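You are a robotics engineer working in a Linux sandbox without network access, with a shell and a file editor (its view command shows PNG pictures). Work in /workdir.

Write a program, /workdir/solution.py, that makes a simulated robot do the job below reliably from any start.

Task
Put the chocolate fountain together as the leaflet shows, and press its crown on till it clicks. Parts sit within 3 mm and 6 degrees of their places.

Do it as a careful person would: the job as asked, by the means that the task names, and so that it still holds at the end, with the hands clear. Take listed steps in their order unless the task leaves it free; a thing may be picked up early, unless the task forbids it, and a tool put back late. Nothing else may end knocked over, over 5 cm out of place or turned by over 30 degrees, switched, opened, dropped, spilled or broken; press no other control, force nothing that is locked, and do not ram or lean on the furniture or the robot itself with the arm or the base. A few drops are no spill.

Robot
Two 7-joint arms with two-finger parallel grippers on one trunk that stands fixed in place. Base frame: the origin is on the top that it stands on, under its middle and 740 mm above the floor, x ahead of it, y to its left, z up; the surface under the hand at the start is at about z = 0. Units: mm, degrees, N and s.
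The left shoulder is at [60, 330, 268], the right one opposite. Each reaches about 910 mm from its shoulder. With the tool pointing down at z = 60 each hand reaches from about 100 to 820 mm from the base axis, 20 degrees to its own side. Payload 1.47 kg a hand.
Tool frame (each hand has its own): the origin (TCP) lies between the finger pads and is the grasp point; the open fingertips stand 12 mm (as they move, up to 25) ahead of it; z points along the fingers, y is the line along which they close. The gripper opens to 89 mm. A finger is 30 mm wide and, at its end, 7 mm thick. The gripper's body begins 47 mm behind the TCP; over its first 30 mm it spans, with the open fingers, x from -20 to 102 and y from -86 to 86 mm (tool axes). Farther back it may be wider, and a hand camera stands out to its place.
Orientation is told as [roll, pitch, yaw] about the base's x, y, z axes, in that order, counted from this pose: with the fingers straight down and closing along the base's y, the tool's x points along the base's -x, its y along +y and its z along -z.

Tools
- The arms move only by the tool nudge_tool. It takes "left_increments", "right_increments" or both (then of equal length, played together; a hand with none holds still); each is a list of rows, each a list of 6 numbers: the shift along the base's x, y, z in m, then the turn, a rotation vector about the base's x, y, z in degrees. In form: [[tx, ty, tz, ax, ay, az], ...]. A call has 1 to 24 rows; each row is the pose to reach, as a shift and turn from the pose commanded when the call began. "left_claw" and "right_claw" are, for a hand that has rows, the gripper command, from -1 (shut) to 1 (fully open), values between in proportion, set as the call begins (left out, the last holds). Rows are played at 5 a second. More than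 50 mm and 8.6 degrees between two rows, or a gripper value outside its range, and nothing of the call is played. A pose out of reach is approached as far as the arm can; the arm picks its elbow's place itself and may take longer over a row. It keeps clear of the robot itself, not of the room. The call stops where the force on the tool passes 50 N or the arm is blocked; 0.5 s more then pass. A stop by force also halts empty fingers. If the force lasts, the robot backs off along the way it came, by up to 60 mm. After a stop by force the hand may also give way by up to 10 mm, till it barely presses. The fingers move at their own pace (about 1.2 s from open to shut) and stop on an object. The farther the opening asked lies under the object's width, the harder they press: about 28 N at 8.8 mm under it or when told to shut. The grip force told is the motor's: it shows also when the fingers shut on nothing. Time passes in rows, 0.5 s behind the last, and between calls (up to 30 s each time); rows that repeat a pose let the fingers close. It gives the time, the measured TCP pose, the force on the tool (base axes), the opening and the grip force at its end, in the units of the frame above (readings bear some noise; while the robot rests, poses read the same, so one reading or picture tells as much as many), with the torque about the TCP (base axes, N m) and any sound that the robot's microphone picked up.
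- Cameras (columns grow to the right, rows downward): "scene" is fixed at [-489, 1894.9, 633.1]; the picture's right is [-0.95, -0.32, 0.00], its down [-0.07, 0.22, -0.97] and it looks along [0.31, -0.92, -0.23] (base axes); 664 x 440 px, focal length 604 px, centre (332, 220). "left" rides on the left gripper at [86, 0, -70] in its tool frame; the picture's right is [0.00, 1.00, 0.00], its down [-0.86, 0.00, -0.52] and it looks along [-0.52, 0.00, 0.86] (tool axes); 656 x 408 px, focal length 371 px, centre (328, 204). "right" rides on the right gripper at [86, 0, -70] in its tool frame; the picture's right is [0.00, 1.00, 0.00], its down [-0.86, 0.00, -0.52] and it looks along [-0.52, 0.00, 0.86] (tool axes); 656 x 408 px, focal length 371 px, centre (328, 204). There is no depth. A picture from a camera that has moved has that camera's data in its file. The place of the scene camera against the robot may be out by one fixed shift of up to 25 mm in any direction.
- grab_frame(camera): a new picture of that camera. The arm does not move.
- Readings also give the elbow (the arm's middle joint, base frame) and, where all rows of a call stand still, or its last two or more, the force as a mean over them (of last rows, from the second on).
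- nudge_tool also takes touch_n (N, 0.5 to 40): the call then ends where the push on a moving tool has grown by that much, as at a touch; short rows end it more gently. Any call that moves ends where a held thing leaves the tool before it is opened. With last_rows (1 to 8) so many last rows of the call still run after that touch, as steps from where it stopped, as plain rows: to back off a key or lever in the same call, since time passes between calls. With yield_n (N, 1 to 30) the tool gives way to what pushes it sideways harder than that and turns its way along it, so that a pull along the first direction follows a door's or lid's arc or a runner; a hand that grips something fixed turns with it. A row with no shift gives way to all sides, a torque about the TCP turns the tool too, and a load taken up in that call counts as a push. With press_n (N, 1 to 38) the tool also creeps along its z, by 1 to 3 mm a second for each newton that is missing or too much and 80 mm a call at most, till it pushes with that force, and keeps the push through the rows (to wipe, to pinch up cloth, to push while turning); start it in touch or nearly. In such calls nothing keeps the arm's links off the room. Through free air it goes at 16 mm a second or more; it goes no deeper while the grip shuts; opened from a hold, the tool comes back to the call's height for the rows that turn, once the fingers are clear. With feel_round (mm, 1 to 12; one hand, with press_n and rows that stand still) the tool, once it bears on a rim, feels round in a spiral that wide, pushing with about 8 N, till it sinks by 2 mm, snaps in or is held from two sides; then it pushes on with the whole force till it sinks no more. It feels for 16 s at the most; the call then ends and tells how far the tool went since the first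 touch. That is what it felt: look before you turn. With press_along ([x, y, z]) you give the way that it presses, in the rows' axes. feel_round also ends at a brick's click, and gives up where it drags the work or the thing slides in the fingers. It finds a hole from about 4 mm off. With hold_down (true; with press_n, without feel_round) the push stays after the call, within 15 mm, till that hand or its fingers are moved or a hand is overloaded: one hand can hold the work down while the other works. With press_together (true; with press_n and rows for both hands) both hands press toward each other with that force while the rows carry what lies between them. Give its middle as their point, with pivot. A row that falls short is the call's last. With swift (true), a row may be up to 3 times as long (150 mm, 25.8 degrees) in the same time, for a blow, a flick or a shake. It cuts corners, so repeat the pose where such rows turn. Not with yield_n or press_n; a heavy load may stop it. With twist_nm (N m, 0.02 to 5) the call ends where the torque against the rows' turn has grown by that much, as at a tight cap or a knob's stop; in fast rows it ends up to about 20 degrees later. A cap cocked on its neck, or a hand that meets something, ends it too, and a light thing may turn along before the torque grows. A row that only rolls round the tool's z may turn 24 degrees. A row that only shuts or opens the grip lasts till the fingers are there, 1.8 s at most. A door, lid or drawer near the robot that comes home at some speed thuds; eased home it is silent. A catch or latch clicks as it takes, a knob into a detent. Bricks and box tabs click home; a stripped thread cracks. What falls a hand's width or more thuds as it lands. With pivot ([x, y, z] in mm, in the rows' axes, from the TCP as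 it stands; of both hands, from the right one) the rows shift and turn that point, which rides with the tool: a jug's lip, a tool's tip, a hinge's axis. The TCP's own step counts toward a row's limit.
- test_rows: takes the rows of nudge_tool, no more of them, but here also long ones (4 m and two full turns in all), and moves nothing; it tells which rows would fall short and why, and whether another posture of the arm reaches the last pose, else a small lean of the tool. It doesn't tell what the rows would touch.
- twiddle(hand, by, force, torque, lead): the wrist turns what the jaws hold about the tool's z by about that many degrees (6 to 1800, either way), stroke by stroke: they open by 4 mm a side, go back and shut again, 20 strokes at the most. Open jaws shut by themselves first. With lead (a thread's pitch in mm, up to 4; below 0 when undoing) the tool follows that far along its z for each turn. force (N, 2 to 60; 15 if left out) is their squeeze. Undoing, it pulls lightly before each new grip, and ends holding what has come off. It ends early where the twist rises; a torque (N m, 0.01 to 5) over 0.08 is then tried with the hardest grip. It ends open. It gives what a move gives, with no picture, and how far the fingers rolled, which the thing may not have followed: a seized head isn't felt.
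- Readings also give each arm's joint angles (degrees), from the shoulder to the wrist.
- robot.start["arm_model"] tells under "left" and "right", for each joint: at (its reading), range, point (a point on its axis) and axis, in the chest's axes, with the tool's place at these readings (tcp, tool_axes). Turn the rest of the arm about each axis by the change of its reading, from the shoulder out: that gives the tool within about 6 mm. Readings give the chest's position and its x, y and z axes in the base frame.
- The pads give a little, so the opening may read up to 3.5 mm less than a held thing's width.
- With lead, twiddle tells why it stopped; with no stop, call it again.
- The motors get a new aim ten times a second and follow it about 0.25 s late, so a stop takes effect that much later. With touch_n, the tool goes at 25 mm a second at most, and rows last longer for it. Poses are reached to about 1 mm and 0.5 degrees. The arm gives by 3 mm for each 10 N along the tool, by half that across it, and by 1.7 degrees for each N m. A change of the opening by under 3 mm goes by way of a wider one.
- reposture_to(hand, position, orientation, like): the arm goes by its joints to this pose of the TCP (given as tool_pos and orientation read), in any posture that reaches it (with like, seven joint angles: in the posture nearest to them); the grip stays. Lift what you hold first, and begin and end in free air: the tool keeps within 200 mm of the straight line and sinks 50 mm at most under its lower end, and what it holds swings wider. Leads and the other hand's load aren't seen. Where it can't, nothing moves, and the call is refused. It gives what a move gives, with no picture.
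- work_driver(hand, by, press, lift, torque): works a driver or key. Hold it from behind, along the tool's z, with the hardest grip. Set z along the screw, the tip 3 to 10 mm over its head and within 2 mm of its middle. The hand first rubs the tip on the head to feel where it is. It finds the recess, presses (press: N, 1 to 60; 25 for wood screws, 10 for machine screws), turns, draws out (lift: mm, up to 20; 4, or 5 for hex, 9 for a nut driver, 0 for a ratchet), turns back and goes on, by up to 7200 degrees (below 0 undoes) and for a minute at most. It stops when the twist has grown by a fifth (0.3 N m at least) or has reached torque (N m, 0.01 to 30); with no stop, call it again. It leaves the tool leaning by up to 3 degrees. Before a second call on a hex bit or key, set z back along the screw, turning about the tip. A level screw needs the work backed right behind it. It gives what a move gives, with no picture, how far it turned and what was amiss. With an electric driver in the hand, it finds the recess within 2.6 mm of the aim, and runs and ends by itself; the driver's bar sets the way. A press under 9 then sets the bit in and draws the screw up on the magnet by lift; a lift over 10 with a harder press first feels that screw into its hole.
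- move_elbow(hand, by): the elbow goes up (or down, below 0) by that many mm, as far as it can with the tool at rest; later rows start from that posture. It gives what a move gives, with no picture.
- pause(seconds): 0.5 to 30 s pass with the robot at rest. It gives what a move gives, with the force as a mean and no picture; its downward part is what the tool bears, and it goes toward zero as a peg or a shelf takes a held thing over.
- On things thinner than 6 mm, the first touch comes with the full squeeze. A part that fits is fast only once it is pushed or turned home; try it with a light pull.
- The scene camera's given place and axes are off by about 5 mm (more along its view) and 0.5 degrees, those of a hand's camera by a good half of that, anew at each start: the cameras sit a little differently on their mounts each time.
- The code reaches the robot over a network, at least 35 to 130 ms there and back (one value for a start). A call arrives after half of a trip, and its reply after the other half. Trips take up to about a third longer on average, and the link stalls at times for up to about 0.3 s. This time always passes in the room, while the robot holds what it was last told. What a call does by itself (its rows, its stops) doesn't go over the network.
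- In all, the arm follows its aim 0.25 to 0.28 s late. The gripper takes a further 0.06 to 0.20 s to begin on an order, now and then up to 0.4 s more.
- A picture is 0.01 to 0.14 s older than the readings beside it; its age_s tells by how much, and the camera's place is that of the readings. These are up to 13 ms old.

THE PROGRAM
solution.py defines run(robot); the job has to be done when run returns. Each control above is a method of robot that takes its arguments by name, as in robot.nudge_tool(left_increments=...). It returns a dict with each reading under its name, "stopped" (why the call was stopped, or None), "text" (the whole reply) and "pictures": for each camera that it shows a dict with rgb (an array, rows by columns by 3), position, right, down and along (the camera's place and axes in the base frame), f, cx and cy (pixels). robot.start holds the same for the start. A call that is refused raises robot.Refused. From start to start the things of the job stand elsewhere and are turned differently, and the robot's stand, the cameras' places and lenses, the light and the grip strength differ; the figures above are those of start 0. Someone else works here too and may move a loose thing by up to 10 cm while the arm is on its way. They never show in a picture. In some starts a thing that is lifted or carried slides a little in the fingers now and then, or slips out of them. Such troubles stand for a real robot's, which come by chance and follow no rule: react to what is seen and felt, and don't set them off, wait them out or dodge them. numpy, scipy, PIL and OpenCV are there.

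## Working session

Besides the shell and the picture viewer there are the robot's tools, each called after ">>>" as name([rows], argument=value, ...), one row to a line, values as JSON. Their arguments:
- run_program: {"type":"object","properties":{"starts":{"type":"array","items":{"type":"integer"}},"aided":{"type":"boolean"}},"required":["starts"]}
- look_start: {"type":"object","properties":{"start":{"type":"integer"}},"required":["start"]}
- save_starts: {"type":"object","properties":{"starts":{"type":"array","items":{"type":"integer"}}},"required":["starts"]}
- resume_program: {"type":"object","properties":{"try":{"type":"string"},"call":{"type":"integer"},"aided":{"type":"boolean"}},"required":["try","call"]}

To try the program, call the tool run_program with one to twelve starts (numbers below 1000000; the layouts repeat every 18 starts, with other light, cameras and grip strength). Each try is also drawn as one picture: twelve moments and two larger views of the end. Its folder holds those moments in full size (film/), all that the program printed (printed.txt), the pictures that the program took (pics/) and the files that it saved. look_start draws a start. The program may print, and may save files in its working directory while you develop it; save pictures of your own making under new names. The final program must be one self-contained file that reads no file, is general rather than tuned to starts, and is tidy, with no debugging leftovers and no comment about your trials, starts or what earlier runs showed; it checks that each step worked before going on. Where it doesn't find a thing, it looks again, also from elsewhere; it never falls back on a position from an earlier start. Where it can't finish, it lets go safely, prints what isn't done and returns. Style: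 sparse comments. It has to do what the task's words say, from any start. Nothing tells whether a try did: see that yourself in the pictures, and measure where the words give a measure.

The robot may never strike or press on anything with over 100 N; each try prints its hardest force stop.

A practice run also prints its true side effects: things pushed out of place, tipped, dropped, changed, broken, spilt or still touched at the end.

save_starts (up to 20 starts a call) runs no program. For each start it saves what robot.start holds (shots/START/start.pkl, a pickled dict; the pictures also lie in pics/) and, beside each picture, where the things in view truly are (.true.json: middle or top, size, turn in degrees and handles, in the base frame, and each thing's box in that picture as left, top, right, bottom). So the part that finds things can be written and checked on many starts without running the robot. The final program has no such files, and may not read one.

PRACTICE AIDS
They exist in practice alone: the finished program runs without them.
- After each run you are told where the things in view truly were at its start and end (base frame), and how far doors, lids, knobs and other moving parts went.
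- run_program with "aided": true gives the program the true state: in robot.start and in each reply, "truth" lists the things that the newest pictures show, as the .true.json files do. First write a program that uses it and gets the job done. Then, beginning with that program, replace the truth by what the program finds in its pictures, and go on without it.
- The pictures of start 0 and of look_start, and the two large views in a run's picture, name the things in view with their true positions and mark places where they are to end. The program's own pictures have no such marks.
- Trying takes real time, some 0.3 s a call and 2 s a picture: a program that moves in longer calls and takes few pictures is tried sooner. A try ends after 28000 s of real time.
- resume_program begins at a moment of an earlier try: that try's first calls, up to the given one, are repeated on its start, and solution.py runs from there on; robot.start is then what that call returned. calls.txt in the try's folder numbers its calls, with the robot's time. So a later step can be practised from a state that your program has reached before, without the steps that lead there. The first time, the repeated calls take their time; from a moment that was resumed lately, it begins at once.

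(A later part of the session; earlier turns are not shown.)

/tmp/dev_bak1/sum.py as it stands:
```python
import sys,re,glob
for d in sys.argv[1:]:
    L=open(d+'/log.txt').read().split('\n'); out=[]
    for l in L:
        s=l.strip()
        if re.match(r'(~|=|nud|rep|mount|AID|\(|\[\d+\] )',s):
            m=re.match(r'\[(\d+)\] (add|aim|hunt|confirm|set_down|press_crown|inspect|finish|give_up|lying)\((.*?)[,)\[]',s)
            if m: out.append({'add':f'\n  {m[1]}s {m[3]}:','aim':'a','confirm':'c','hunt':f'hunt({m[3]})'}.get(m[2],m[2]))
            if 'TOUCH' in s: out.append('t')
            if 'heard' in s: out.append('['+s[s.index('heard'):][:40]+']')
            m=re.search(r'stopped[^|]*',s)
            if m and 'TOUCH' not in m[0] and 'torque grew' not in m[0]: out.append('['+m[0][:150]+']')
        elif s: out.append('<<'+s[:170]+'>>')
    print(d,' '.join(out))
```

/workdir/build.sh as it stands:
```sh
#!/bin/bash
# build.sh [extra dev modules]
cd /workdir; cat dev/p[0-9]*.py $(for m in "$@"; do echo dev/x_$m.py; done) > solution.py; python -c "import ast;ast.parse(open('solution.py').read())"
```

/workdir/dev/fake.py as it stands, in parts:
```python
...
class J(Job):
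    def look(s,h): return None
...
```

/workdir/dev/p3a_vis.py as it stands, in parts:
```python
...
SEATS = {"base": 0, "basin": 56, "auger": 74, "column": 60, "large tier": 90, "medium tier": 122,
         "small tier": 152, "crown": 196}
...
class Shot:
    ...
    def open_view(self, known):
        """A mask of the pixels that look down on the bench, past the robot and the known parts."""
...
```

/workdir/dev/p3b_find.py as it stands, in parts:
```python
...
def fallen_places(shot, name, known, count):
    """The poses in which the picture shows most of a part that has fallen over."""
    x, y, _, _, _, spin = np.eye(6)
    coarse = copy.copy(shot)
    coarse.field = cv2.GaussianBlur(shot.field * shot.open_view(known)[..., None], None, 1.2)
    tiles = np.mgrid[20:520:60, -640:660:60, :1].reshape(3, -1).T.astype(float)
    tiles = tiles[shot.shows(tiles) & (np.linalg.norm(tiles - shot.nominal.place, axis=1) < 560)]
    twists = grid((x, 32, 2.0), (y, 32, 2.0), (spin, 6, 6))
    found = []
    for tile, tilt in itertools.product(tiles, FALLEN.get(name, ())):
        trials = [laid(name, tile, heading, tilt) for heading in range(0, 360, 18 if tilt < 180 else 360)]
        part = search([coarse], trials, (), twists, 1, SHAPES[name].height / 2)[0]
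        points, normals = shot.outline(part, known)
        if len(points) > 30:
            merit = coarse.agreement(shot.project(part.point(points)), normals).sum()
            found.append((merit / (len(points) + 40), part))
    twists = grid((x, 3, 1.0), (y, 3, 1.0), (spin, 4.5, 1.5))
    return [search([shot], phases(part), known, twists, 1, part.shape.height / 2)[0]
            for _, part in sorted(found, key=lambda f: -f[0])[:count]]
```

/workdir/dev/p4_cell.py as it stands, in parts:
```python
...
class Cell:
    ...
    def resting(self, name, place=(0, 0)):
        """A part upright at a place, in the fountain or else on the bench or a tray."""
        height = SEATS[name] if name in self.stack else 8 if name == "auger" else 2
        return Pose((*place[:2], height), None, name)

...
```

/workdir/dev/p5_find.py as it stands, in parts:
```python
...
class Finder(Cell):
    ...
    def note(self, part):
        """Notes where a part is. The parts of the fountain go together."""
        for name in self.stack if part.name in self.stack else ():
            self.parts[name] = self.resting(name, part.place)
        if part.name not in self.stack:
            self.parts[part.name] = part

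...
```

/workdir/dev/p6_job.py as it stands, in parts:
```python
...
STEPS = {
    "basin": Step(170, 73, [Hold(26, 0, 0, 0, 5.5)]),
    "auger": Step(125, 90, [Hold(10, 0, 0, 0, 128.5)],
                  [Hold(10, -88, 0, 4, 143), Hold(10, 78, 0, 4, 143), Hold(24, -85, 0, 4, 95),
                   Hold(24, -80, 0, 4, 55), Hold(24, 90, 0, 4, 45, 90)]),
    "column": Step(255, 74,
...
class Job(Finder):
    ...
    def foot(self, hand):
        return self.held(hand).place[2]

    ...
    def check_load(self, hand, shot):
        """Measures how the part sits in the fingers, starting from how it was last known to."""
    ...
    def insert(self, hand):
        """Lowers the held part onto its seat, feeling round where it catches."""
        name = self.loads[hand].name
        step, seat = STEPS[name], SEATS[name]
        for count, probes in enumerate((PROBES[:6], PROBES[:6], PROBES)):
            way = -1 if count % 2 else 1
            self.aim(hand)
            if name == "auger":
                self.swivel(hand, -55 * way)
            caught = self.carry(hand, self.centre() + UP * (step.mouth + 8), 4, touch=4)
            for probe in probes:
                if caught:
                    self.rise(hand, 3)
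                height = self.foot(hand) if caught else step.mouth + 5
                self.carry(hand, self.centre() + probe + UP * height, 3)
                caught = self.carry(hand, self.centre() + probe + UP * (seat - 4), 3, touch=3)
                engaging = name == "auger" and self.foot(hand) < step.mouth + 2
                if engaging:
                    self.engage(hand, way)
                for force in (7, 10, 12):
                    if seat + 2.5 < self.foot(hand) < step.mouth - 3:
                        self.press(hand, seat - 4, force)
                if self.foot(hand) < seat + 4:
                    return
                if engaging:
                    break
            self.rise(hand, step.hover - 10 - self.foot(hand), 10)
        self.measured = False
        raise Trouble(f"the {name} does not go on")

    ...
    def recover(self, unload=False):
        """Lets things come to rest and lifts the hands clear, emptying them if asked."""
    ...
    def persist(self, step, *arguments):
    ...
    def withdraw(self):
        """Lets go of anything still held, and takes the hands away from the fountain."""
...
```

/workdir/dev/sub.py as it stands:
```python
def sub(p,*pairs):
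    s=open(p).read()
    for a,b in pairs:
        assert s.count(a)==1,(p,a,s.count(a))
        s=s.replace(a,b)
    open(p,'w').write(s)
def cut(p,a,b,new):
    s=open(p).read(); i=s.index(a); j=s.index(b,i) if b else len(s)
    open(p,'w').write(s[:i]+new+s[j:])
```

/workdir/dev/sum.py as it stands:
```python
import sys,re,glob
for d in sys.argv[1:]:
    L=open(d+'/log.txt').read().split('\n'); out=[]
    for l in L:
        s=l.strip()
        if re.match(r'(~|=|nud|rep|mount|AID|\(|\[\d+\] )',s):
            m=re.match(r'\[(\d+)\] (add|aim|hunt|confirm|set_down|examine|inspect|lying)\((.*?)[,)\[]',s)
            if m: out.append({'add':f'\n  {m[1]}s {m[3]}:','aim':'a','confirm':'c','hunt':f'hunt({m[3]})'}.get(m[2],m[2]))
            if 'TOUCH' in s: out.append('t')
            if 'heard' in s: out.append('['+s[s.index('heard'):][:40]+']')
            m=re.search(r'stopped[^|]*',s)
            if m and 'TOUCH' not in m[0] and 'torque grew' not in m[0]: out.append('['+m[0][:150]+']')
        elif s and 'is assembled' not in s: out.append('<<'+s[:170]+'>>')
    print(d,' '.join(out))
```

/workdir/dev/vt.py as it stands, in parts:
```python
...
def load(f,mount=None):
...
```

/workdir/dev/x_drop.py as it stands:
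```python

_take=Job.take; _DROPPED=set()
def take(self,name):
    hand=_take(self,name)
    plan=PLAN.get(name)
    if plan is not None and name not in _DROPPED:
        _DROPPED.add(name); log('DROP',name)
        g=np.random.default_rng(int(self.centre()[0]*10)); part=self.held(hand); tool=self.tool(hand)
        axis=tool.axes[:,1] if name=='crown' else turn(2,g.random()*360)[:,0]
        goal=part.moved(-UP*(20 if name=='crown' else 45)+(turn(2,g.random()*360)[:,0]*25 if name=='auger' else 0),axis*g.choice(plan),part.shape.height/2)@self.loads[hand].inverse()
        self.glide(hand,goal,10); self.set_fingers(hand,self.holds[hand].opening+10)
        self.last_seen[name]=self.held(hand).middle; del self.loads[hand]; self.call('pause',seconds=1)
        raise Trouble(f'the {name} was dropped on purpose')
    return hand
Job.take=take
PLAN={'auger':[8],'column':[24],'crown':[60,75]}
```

```bash
cd /workdir && for s in 3 16; do grep -B4 -A3 'hand was stopped' runs/020_start$s/log.txt | cut -c1-330; done; sed -n '/DROP column/,/bring/p' runs/020_start3/log.txt | grep '=\|~\|take' | cut -c1-220 | head -30
```

```text
    ~load #87 crown[336.4, -461.6, 1.0]t0.7 share 0.70 n 148 err [0.5 0.4 1. ] tilt 0 yaw -164.0
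    nud r [338.9, -457.5, 122.5] [0.1, 44.2, 60.1] F [0.1, -0.1, 0.3] gap 53.5  foot [ 336.6 -461.3   81.1]   
DROP crown
  nud r [350.4, -441.3, 96.3] [-171.0, 79.0, -111.2] F [0.5, -0.2, -0.2] gap 53.5  foot [ 332.3 -473.6   77.3]  stopped in row 14 (right hand): the arm was blocked (hand on something outside) hardest press of base, trunk or arm so far: 47 N | stops so far: 1
>> Trying again: the right hand was stopped.
[555] recover()
  [557] back_off(left)
  [557] back_off(right)
    ~load #110 crown[428.8, -425.3, 1.4]t0.2 share 0.90 n 159 err [-0.3 -0.3  1.4] tilt 0 yaw 178.0
    nud r [429.2, -423.6, 122.7] [-0.3, 43.7, 105.0] F [0.0, 0.0, 0.2] gap 53.7  foot [ 430.6 -428.1   79. ]   
DROP crown
  nud r [422.2, -400.5, 99.9] [-174.4, 79.3, -69.7] F [0.4, -0.6, -1.2] gap 53.7  foot [ 432.6 -438.3   80. ]  stopped in row 13 (right hand): the arm was blocked (hand on something outside) stops so far: 1
>> Trying again: the right hand was stopped.
[785] recover()
  [788] back_off(left)
  [788] back_off(right)
      = 7.0:column[110.8, 460.7, -1.4]t0.2 4.7:column[95.9, 474.3, 3.9]t9.3 4.7:column[95.9, 474.2, 4.8]t9.5 4.3:column[96.0, 477.8, 4.0]t10.2 true [111.0, 461.0, 73.0]
        = 6.8:column[110.7, 460.2, -1.4]t0.3 4.3:column[91.0, 458.8, 4.5]t9.6 2.9:column[89.9, 460.3, -0.4]t0.6 2.8:column[135.8, 455.7, 4.2]t9.9 true [111.0, 461.0, 73.0]
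      ~confirm #48 column[110.4, 460.2, -2.7]t0.6 share 0.68 n 234 err [-1.4 -0.7 -2.7] tilt 0 yaw 137.0
      ~confirm #48 column[107.0, 460.4, -2.2]t1.0 share 0.67 n 237 err [-2.7 -0.7 -2.2] tilt 0 yaw 137.0
      ~confirm #48 column[106.9, 460.4, -2.8]t0.8 share 0.68 n 235 err [-3.  -0.7 -2.8] tilt 0 yaw 137.0
      ~confirm #48 column[103.4, 460.3, 1.2]t3.7 share 0.56 n 235 err [-2.9 -0.8  1. ] tilt 0 yaw 137.0
      ~confirm #49 column[111.1, 460.2, -0.8]t0.2 share 0.65 n 473 err [-0.1 -0.9 -0.8] tilt 0 yaw 137.0
      ~confirm #49 column[111.1, 460.2, -0.8]t0.2 share 0.65 n 474 err [-0.2 -0.9 -0.8] tilt 0 yaw 137.0
      ~confirm #49 column[111.1, 460.3, -0.7]t0.2 share 0.65 n 473 err [-0.1 -0.8 -0.7] tilt 0 yaw 137.0
      ~confirm #49 column[102.1, 457.7, 0.2]t4.1 share 0.46 n 472 err [-3.9 -1.8 -0. ] tilt 0 yaw 137.0
      = column[111.1, 460.2, -0.8]t0.2
  [367] take(column)
      ~watch #50 column[112.3, 459.8, -2.3]t0.5 share 0.62 n 279 err [ 1.  -0.6 -2.3] tilt 0 yaw 137.0
      ~watch #51 column[112.3, 459.8, -2.2]t0.5 share 0.62 n 279 err [ 0.9 -0.6 -2.2] tilt 0 yaw 137.0
      ~watch #52 column[112.0, 460.1, -0.2]t0.4 share 0.63 n 326 err [ 0.6 -0.6 -0.2] tilt 0 yaw 137.0
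      ~watch #53 column[111.9, 459.7, -0.4]t0.4 share 0.63 n 326 err [ 0.6 -0.9 -0.4] tilt 0 yaw 137.0
    ~take #53 column[112.1, 459.8, -1.4]t0.5 share 0.61 n 606 err [ 0.8 -0.7 -1.4] tilt 0 yaw 137.0
    ~take #54 column[110.8, 460.4, 0.0]t0.1 share 0.67 n 385 err [-0.1 -0.5  0. ] tilt 0 yaw 137.0
    ~load #55 column[112.2, 460.0, -0.7]t0.9 share 0.63 n 375 err [ 0.6 -0.1 -0.7] tilt 0 yaw 137.0
```

```bash
cd /workdir && sed -n '/add(basin/,/add(auger/p' runs/020_start16/log.txt | grep -v '~confirm\|cpu\|back_off\|~watch' | cut -c1-190 | sed 's/  */ /g; s/stopped in row//' | awk 'NR<48 || NR>112' | cut -c1-170
```

```text
[57] add(basin)
 [57] inspect()
 [57] park(left,.)
 rep l [379.9, 280.5, 269.4] [0.1, 15.1, 134.8] F [0.6, -0.8, -0.9] gap 88.9 [14, -41, -10, 148, 4, 61, -40] 
 rep r [264.9, 38.2, 201.7] [-0.2, 15.4, 119.8] F [0.2, -0.9, -0.2] gap 88.8 [-24, -20, 85, 122, 7, 68, 117] 
 [61] watch(right,base)
 rep r [245.0, 37.6, 133.7] [0.0, 15.1, -179.9] F [1.0, 0.0, -0.6] gap 88.8 [2, -16, 67, 143, 1, 38, 68] 
 [64] watch(right,base)
 ~inspect #14 base[265.1, 37.4, 0.0]t0.0 share 0.66 n 712 err [0.1 0.4 0. ] tilt 0 yaw 98.0
 [66] take(basin)
 [66] reach_for(basin)
 rep l [355.7, 288.7, 113.9] [0.1, -0.2, 75.1] F [0.5, 0.7, 0.4] gap 88.9 [70, -48, -63, 156, -49, 61, -59] 
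 nud l [355.6, 288.8, 114.0] [0.0, -0.2, 75.2] F [-0.6, 0.5, 0.4] gap 52.0 
 [71] watch(left,basin)
 nud l [356.2, 289.4, 74.7] [0.1, 0.3, 75.2] F [0.0, 0.5, -0.1] gap 52.0 
 [74] watch(left,basin)
 ~take #18 basin[355.1, 288.8, 4.1]t0.1 share 0.73 n 628 err [ 0.1 -0.2 -0.4] tilt 0 yaw 95.0
 nud l [353.3, 289.2, 32.6] [-0.2, -0.3, 75.2] F [-0.8, -0.5, -0.9] gap 52.0 
 ~take #19 basin[355.3, 288.6, 4.2]t0.2 share 0.74 n 200 err [ 0.3 -0.4 -0.3] tilt 0 yaw 95.0
 nud l [353.3, 289.2, 33.2] [-0.2, -0.3, 75.2] F [0.6, -0.1, 2.8] gap 26.3 
 ~load #20 basin[353.4, 289.2, 4.1]t0.1 share 0.71 n 202 err [-0.6 0.1 -0.4] tilt 0 yaw 96.0
 nud l [354.8, 288.2, 114.2] [-0.2, -0.3, 75.2] F [0.2, -0.3, 0.7] gap 0.1 
>> Trying again: the basin slipped out of the fingers.
[84] recover()
 nud l [354.7, 288.2, 114.0] [-0.2, -0.3, 75.2] F [0.1, 0.5, 0.3] gap 51.8 
[89] add(basin)
 [89] hunt(basin)
 rep l [417.0, 226.5, 367.6] [-0.3, 12.0, 135.0] F [0.7, -0.1, -0.7] gap 51.8 [53, -35, -29, 124, -13, 76, -16] 
 nud l [416.7, 225.9, 366.6] [-0.2, 12.0, 135.0] F [0.2, -0.4, -0.2] gap 88.7 
 [94] candidates(.,basin,True)
 = 4.4:basin[349.5, 287.2, 3.7]t0.6! 0.4:basin[326.2, 664.3, 4.0]t0.0 0.2:basin[570.9, 141.7, 4.0]t0.0 true [348.0, 288.0, 23.0]
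 [94] confirm(basin[349.5, 287.2, 3.7]t0.6,True)
 rep l [379.9, 233.8, 232.1] [0.2, 4.9, 120.1] F [-1.2, -0.8, 0.0] gap 88.7 [30, -30, -14, 145, -4, 62, -40] 
 [97] candidates(.,basin,True)
 = 7.9:basin[348.0, 287.2, 4.6]t0.6! true [348.0, 288.0, 23.0]
 rep l [410.8, 286.1, 234.3] [-0.1, 4.8, -179.8] F [-0.3, 0.3, -0.3] gap 88.7 [8, -27, 0, 143, -1, 59, 8] 
 = basin[348.0, 287.4, 4.1]t0.9
 [102] take(basin)
 [102] reach_for(basin)
 rep l [347.7, 287.1, 113.7] [0.2, 0.1, 135.1] F [0.2, -0.7, 0.2] gap 88.7 [68, -48, -61, 158, -48, 60, 0] 
 nud l [348.1, 286.9, 113.6] [0.2, 0.1, 135.0] F [-0.5, -0.5, 0.9] gap 52.2 
 [109] watch(left,basin)
 nud l [347.1, 287.2, 73.7] [-0.1, -0.2, 135.0] F [-0.2, -0.9, 0.1] gap 52.2 
 [112] watch(left,basin)
 ~take #27 basin[348.4, 287.0, 4.4]t0.3 share 0.72 n 629 err [ 0.4 -1.1 -0.1] tilt 0 yaw 91.0
 nud l [349.2, 287.3, 34.7] [-0.2, -0.2, 135.0] F [-0.9, 0.7, 0.2] gap 52.2 
 ~take #28 basin[347.9, 287.1, 4.3]t0.1 share 0.78 n 218 err [-0.1 -0.9 -0.2] tilt 0 yaw 91.0
```

```bash
cd /workdir && sed -n '/bring/,/add(auger/p' runs/020_start16/log.txt | awk '/add\(auger/{exit} {print}' | grep -v '~confirm\|cpu\|back_off\|~watch' | sed 's/  */ /g; s/stopped in row//; s/(left hand)//' | cut -c1-150 | awk 'NR<24 || NR>52'
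```

```text
 [122] bring(left)
 [122] park(right,.,.)
 rep r [434.8, -156.5, 224.2] [-8.2, -0.8, 123.8] F [0.3, 0.6, 0.0] gap 88.8 [-17, -21, 38, 136, 19, 54, 66] 
 rep r [385.3, -171.7, 246.7] [-0.1, -25.0, 119.9] F [0.1, -0.1, -0.1] gap 88.8 [-20, -19, 28, 131, 32, 78, 56] 
 rep l [266.2, 37.7, 200.7] [0.1, -0.2, 89.7] F [0.8, 1.1, -1.7] gap 26.3 [89, -23, -32, 141, -14, 60, -24] foot [266.2 38.8 170.3] 
 [129] insert(left)
 [129] aim(left)
 ~load #30 basin[266.1, 38.9, 170.3]t0.4 share 0.74 n 215 err [ 0.2 -0.2 0.8] tilt 0 yaw 46.0
 ~look_on #31 base[264.9, 37.2, 0.0]t0.0 share 0.67 n 186 err [-0.1 0.2 0. ] tilt 0 yaw 98.0
 nud l [264.1, 35.5, 111.3] [0.2, 0.2, 89.7] F [0.3, -0.4, -1.4] gap 26.3 foot [264. 36.5 80.9] 
 nud l [264.5, 35.6, 106.9] [0.2, 0.2, 89.7] F [0.1, 1.0, -3.5] gap 26.3 foot [264.4 36.6 76.5] 
 nud l [265.3, 35.5, 95.1] [-0.3, 0.3, 89.7] F [-0.2, 0.7, -1.8] gap 26.3 foot [265.5 36.5 64.7]  7 : TOUCH 
 nud l [265.3, 35.5, 95.0] [-0.3, 0.3, 89.7] F [0.0, -1.0, -1.2] gap 26.3 foot [265.5 36.5 64.6]  3 : TOUCH 
 nud l [265.4, 35.5, 94.9] [-0.3, 0.3, 89.7] F [0.2, -1.2, -1.5] gap 26.3 foot [265.6 36.5 64.5]  4 : TOUCH 
 nud l [265.3, 35.4, 94.9] [-0.3, 0.3, 89.7] F [-0.3, 0.3, -2.0] gap 26.3 foot [265.5 36.4 64.5]  4 : TOUCH 
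 nud l [265.0, 36.0, 98.7] [-0.3, 0.3, 89.7] F [-0.9, -0.7, -2.9] gap 26.3 foot [265.2 37. 68.3] 
 nud l [266.0, 36.1, 98.4] [0.4, 0.2, 89.6] F [-2.5, 0.1, -2.7] gap 26.3 foot [265.8 37.1 68. ] 
 nud l [266.1, 35.9, 97.1] [0.3, 0.2, 89.7] F [-0.4, 0.0, -2.3] gap 26.3 foot [265.9 36.9 66.7]  3 : TOUCH 
 nud l [265.7, 35.8, 94.8] [0.2, 0.2, 89.7] F [0.2, -0.4, -1.9] gap 26.3 foot [265.6 36.8 64.4]  3 : TOUCH 
 nud l [265.7, 35.7, 94.8] [0.2, 0.2, 89.7] F [-0.6, -0.8, -1.6] gap 26.3 foot [265.6 36.7 64.4]  3 : TOUCH 
 nud l [265.8, 35.8, 94.4] [0.3, 0.2, 89.7] F [-2.7, 0.1, 0.0] gap 26.3 foot [265.6 36.8 64. ]  4 : TOUCH 
 nud l [265.9, 36.1, 97.8] [0.4, 0.2, 89.6] F [-2.8, -0.9, -3.5] gap 26.3 foot [265.7 37.1 67.4] 
 nud l [265.5, 36.4, 98.2] [-0.1, 0.4, 89.6] F [-2.0, -2.5, -2.1] gap 26.3 foot [265.6 37.3 67.8] 
 nud l [266.5, 36.1, 117.9] [0.3, 0.2, 90.0] F [-0.9, 0.2, -1.3] gap 26.3 foot [266.4 37.2 79.8] 
 nud l [265.3, 35.9, 117.0] [0.3, 0.2, 90.0] F [0.6, 0.0, 0.0] gap 26.3 foot [265.2 37. 78.9] 
 nud l [265.1, 35.7, 94.0] [0.3, 0.2, 90.0] F [-0.6, -0.9, -1.5] gap 26.3 foot [265. 36.8 55.9]  10 : TOUCH 
 [191] release(left)
 nud l [265.1, 35.7, 94.0] [0.3, 0.2, 90.0] F [0.7, 0.6, -0.2] gap 51.7 
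 nud l [267.1, 35.7, 152.7] [0.3, 0.2, 90.0] F [-0.5, 0.4, 0.2] gap 51.7 
 [195] on_fountain(.,basin)
 = basin[265.4, 35.7, 56.2]t0.3
```

```bash
cd /workdir && python - <<'E'
import sys; sys.path.insert(0,'dev')
from sub import *
sub('dev/p6_job.py',('''                if self.foot(hand) < seat + 4:
                    return
''','''                # A part that has slid down in the fingers is lower than it seems.
                if seat + 4 <= self.foot(hand) < seat + 16:
                    self.check_load(hand, self.look(hand))
                if self.foot(hand) < seat + 4:
                    return
'''))
sub('dev/x_drop.py',("PLAN={'auger':[8],'column':[24],'crown':[60,75]}","PLAN={'column':[42],'crown':[-60,-75]}"),("(20 if name=='crown' else 45)","(10 if name=='crown' else 45)"))
E
./build.sh log drop
```

```text
(no output)
```

>>> run_program(starts=[14,2], aided=true)

```text
start 14: the program ran to its end; ended at 568 s after 269 calls; force stops 0; side effects: none; picture: runs/021_start14/film.png
truly, at the start (base frame, mm): fountain base middle [346.0, -26.0, 45.0], turned -113.0 degrees; fountain basin middle [385.0, 240.0, 23.0], turned 90.0 degrees; auger middle [253.0, 160.0, 81.0], turned 90.0 degrees; fountain column middle [164.0, 247.0, 73.0], turned -178.0 degrees; large tier middle [403.0, -270.0, 23.0], turned 90.0 degrees; medium tier middle [277.0, -367.0, 23.0], turned 90.0 degrees; small tier middle [139.0, -65.0, 19.0], turned 41.0 degrees; fountain crown middle [455.0, -485.0, 14.0], turned -96.0 degrees; fountain leaflet middle [599.0, 18.0, 133.0], turned -89.0 degrees; basin tray middle [345.0, 235.0, 12.0], turned -90.0 degrees; green t-shirt middle [611.0, 367.0, 32.0]; tier tray middle [345.0, -315.0, 6.0],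 turned -90.0 degrees
truly, at the end (base frame, mm): fountain base middle [346.0, -26.0, 45.0], turned -113.0 degrees; fountain basin middle [346.0, -26.0, 75.0], turned 105.0 degrees; auger middle [346.0, -26.0, 147.0], turned 69.0 degrees; fountain column middle [346.0, -26.0, 133.0], turned -121.0 degrees; large tier middle [346.0, -26.0, 109.0], turned 120.0 degrees; medium tier middle [346.0, -26.0, 141.0], turned -180.0 degrees; small tier middle [346.0, -26.0, 171.0], turned 86.0 degrees; fountain crown middle [346.0, -26.0, 210.0], turned -81.0 degrees; tier tray middle [345.0, -314.0, 6.0], turned -90.0 degrees; basin tray middle [345.0, 235.0, 12.0], turned -90.0 degrees; green t-shirt middle [611.0, 367.0, 32.0]; orange t-shirt middle [618.0, -453.0, 36.0]; fountain leaflet middle [599.0, 18.0, 133.0], turned -89.0 degrees
Trying again: the column was dropped on purpose.
Trying again: the crown was dropped on purpose.
The fountain is assembled and its crown has clicked.

start 2: the program ran to its end; ended at 670 s after 290 calls; force stops 0; side effects: none; picture: runs/021_start2/film.png
truly, at the start (base frame, mm): fountain base middle [237.0, 11.0, 45.0], turned 8.0 degrees; fountain basin middle [354.0, 283.0, 23.0], turned 100.0 degrees; auger middle [237.0, 182.0, 81.0], turned 100.0 degrees; fountain column middle [178.0, 408.0, 73.0], turned 45.0 degrees; large tier middle [403.0, -220.0, 23.0], turned 90.0 degrees; medium tier middle [277.0, -317.0, 23.0], turned 90.0 degrees; small tier middle [265.0, -195.0, 23.0], turned 90.0 degrees; fountain crown middle [379.0, -345.0, 18.0], turned 49.0 degrees; fountain leaflet middle [611.0, 40.0, 133.0], turned -88.0 degrees; tier tray middle [345.0, -265.0, 6.0], turned -90.0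 degrees; basin tray middle [316.0, 271.0, 12.0], turned -80.0 degrees; orange t-shirt middle [618.0, -403.0, 36.0]
truly, at the end (base frame, mm): fountain base middle [237.0, 11.0, 45.0], turned 8.0 degrees; fountain basin middle [237.0, 10.0, 75.0], turned 100.0 degrees; auger middle [237.0, 10.0, 147.0], turned 99.0 degrees; fountain column middle [237.0, 11.0, 133.0], turned -26.0 degrees; large tier middle [237.0, 11.0, 109.0], turned 105.0 degrees; medium tier middle [237.0, 11.0, 141.0], turned -180.0 degrees; small tier middle [237.0, 11.0, 171.0], turned 135.0 degrees; fountain crown middle [237.0, 11.0, 210.0], turned 107.0 degrees; basin tray middle [315.0, 272.0, 12.0], turned -80.0 degrees; tier tray middle [345.0, -265.0, 6.0], turned -90.0 degrees
Trying again: the column was dropped on purpose.
Trying again: the column had to be put down anew.
Trying again: the crown was dropped on purpose.
The fountain is assembled and its crown has clicked.
```

```bash
cd /workdir && python dev/sum.py runs/021_start*; for s in 14 2; do sed -n '/DROP/,/bring/p' runs/021_start$s/log.txt | grep '  = \|~take\|~load\|DROP\|TOUCH\|set_down' | sed 's/  */ /g' | cut -c1-200; done
```

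```text
runs/021_start14 hunt(column) c hunt(auger) c hunt(crown) 
  52s basin: inspect a t t t t 
  109s auger: a t t t t 
  158s column: <<DROP column>> <<>> Trying again: the column was dropped on purpose.>> 
  190s column: hunt(column) c a t 
  308s large tier: a t t t t 
  363s medium tier: a t 
  402s small tier: a t 
  445s crown: <<DROP crown>> <<>> Trying again: the crown was dropped on purpose.>> 
  480s crown: hunt(crown) c a t [heard: snap] <<cpu 212>>
runs/021_start2 hunt(column) c hunt(auger) c hunt(crown) 
  52s basin: inspect a t 
  104s auger: a t 
  149s column: <<DROP column>> <<>> Trying again: the column was dropped on purpose.>> 
  180s column: hunt(column) c set_down <<REFUSED it found no way there; nothing moved>> t <<>> Trying again: the column had to be put down anew.>> 
  300s column: hunt(column) c a t 
  421s large tier: a t 
  470s medium tier: a t 
  506s small tier: a t 
  541s crown: <<DROP crown>> <<>> Trying again: the crown was dropped on purpose.>> 
  569s crown: hunt(crown) c a t [heard: snap] <<cpu 315>>
DROP column
 = 6.4:column[160.2, 266.9, -0.7]t0.3 4.4:column[152.3, 244.8, 8.3]t10.9 3.3:column[156.4, 270.7, 7.3]t9.3 2.7:column[155.7, 252.2, 2.8]t0.7 true [161.0, 266.0, 73.0]
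 = 7.8:column[160.1, 266.2, -1.0]t0.2 5.0:column[154.4, 244.9, 4.4]t10.3 3.6:column[159.2, 277.9, 7.9]t11.0 3.4:column[160.0, 276.6, 4.6]t10.9 true [161.0, 266.0, 73.0]
 = column[160.1, 266.1, -1.2]t0.1
 ~take #42 column[161.2, 266.5, -0.4]t0.1 share 0.72 n 397 err [ 0.1 0.6 -0.4] tilt 0 yaw -177.0
 ~take #43 column[160.7, 266.5, -1.9]t0.1 share 0.68 n 257 err [-0.4 0.4 -1.9] tilt 0 yaw -177.0
 ~load #44 column[161.5, 266.3, -0.5]t0.2 share 0.71 n 251 err [ 0.2 0.3 -0.5] tilt 0 yaw -177.0
DROP crown
 = 3.2:crown[459.1, -482.2, 3.0]t0.2! 1.5:crown[462.9, -481.9, 10.2]t20.0 1.5:crown[463.7, -480.5, 8.0]t20.0 1.3:crown[376.0, -414.3, 20.7]t78.5 true [458.0, -484.0, 14.0]
 = 3.6:crown[458.8, -482.4, 1.8]t0.4! 1.9:crown[290.0, -440.3, 20.6]t77.9 1.9:crown[290.0, -440.3, 20.6]t77.9 1.2:crown[458.9, -497.9, 20.6]t78.0 true [458.0, -484.0, 14.0]
 = crown[458.7, -483.7, -0.3]t1.9
 ~take #84 crown[458.4, -483.7, 2.0]t0.1 share 0.84 n 243 err [0.5 0.3 2. ] tilt 0 yaw -112.0
 ~take #85 crown[458.4, -483.5, 1.4]t0.2 share 0.92 n 168 err [0.4 0.5 1.4] tilt 0 yaw -112.0
 ~load #86 crown[458.0, -483.8, 1.4]t0.3 share 0.87 n 157 err [-0. 0.2 1.4] tilt 0 yaw -112.0
DROP column
 = 4.8:column[129.8, 447.2, 28.3]t93.4 1.6:column[100.9, 456.3, 4.4]t9.9 1.4:column[233.4, 529.7, 28.4]t93.2 1.3:column[226.6, 481.0, -0.2]t0.1 true [77.0, 495.0, 23.0]
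 = 2.0:column[191.6, 363.2, 8.6]t10.7 1.7:column[132.6, 449.1, 32.5]t92.8 1.5:column[60.4, 373.7, 4.5]t10.2 1.1:column[249.2, 488.1, 4.0]t0.2 true [77.0, 495.0, 23.0]
 = column[130.7, 446.5, 30.7]t95.6
 ~take #42 column[130.5, 446.0, 30.2]t95.6 share 0.70 n 837 err [0.2 0.3 0.1] tilt 95 yaw 48.0
 ~take #43 column[130.3, 446.0, 30.4]t95.5 share 0.75 n 387 err [0. 0.4 0.4] tilt 95 yaw 48.0
 ~load #44 column[130.5, 445.9, 29.5]t95.1 share 0.68 n 359 err [ 0.2 0.3 -0. ] tilt 95 yaw 48.0
 [276] set_down(left)
 ~load #45 column[178.4, 407.3, 81.2]t0.2 share 0.76 n 357 err [ 0.2 0.4 -0.8] tilt 0 yaw 64.0
 nud l [190.2, 403.8, 100.1] [-0.3, 79.4, -15.3] F [-0.8, 0.0, -0.5] gap 39.1 foot [177.5 407.5 -0.3] stopped in row 13 (left hand): TOUCH 
 = 5.6:column[177.0, 407.2, -0.5]t0.0 4.1:column[162.5, 391.6, 4.4]t9.6 4.1:column[162.3, 391.6, 4.4]t9.7 3.0:column[191.5, 426.6, 4.0]t9.6 true [177.0, 407.0, 73.0]
 = 7.5:column[176.8, 407.7, -1.2]t0.3 5.0:column[178.5, 408.3, 7.3]t9.8 4.3:column[156.8, 402.8, 4.2]t9.6 4.3:column[156.8, 402.8, 4.2]t9.6 true [177.0, 407.0, 73.0]
 = column[177.0, 407.8, -0.5]t0.1
 ~take #52 column[178.4, 406.8, -1.4]t0.4 share 0.60 n 607 err [ 1.2 0.2 -1.4] tilt 0 yaw 64.0
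 ~take #53 column[178.2, 406.6, 0.7]t0.5 share 0.64 n 388 err [ 0.7 -0. 0.7] tilt 0 yaw 64.0
 ~load #54 column[178.3, 406.1, -0.7]t0.5 share 0.63 n 376 err [ 1.1 -0.2 -0.7] tilt 0 yaw 64.0
DROP crown
 = 4.1:crown[374.1, -358.5, 0.9]t0.1! 1.9:crown[380.7, -360.1, 7.1]t19.9 1.4:crown[383.1, -364.6, 31.0]t179.9 1.2:crown[382.1, -364.9, 28.1]t179.9 true [374.0, -358.0, 18.0]
 = 4.5:crown[375.2, -358.6, 3.5]t0.2! 1.0:crown[380.3, -362.6, 7.1]t19.9 0.9:crown[364.2, -345.9, 21.5]t77.9 0.8:crown[405.1, -371.7, 8.0]t20.0 true [374.0, -358.0, 18.0]
 = crown[374.7, -358.7, 2.4]t0.6
 ~take #93 crown[374.3, -358.6, 1.9]t0.9 share 0.77 n 236 err [ 0.4 -0.8 -2.1] tilt 0 yaw 61.0
 ~take #94 crown[374.4, -358.5, 3.2]t0.3 share 0.74 n 153 err [ 0.5 -0.5 -0.8] tilt 0 yaw 61.0
 ~load #95 crown[375.0, -359.2, 4.9]t1.3 share 0.79 n 139 err [0.1 0.1 0.9] tilt 0 yaw 62.0
```

```bash
cd /workdir && python - <<'E'
import sys; sys.path.insert(0,'dev')
from sub import *
sub('dev/p3b_find.py',('''    coarse = copy.copy(shot)
    coarse.field = cv2.GaussianBlur(shot.field * shot.open_view(known)[..., None], None, 1.2)
''','''    coarse, blur = copy.copy(shot), 1.3 * shot.focal / shot.nominal.place[2]
    coarse.field = cv2.GaussianBlur(shot.field * shot.open_view(known)[..., None], None, blur)
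'''))
E
grep -n ' 69[0-9]\.\| 68[5-9]\.' runs/019_start115/calls.txt | cut -c1-150 | head; cat > dev/x_res.py <<'E'

def run(robot):
    import glob
    robot.start['arm_model']=pickle.load(open('/workdir/shots/115/start.pkl','rb'))['arm_model']
    job=Job(robot); job.stack=list(SEATS)[:-1]
    for f in sorted(glob.glob('/workdir/runs/019_start115/*.pkl'))[:111]:
        d=pickle.load(open(f,'rb')); job.mounts[d['cam']][:]=d['mount']
        for n,p,a in d['things']:
            if n!='base': job.origins.setdefault(n,p)
            else: c=p
    job.note(job.resting('base',c)); job.last_seen['crown']=np.array([375.,-400,200]); job.holds={'right':STEPS['crown'].holds[0]}
    job.recover(); job.persist(job.add,'crown'); job.withdraw()
E
./build.sh log res
```

```text
478:478 685.1 s nudge_tool
479:479 685.2 s grab_frame
480:480 687.5 s nudge_tool
481:481 689.8 s reposture_to
482:482 692.4 s pause
483:483 694.3 s reposture_to
484:484 694.4 s grab_frame
485:485 697.6 s reposture_to
486:486 697.7 s grab_frame
```

```bash
cd /workdir; ls; cat build.sh; wc -l dev/p*.py dev/x_*.py; cat dev/x_res.py; ls runs | tail -20
```

```text
build.sh
dev
pics
runs
shots
solution.py
start0
tab.py
#!/bin/bash
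# build.sh [extra dev modules]
cd /workdir; cat dev/p[0-9]*.py $(for m in "$@"; do echo dev/x_$m.py; done) > solution.py; python -c "import ast;ast.parse(open('solution.py').read())"
  249 dev/p1_kin.py
  120 dev/p2_plan.py
  426 dev/p3a_vis.py
   61 dev/p3b_find.py
  243 dev/p4_cell.py
  213 dev/p5_find.py
  413 dev/p6_job.py
   15 dev/x_aid.py
   64 dev/x_bot.py
   16 dev/x_drop.py
   24 dev/x_exp.py
   88 dev/x_log.py
   12 dev/x_res.py
 1944 total

def run(robot):
    import glob
    robot.start['arm_model']=pickle.load(open('/workdir/shots/115/start.pkl','rb'))['arm_model']
    job=Job(robot); job.stack=list(SEATS)[:-1]
    for f in sorted(glob.glob('/workdir/runs/019_start115/*.pkl'))[:111]:
        d=pickle.load(open(f,'rb')); job.mounts[d['cam']][:]=d['mount']
        for n,p,a in d['things']:
            if n!='base': job.origins.setdefault(n,p)
            else: c=p
    job.note(job.resting('base',c)); job.last_seen['crown']=np.array([375.,-400,200]); job.holds={'right':STEPS['crown'].holds[0]}
    job.recover(); job.persist(job.add,'crown'); job.withdraw()
018_start0
018_start1
018_start11
018_start12
018_start14
018_start15
018_start2
018_start3
019_start0
019_start105
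019_start111
019_start115
019_start118
019_start12
019_start16
019_start17
020_start16
020_start3
021_start14
021_start2
```

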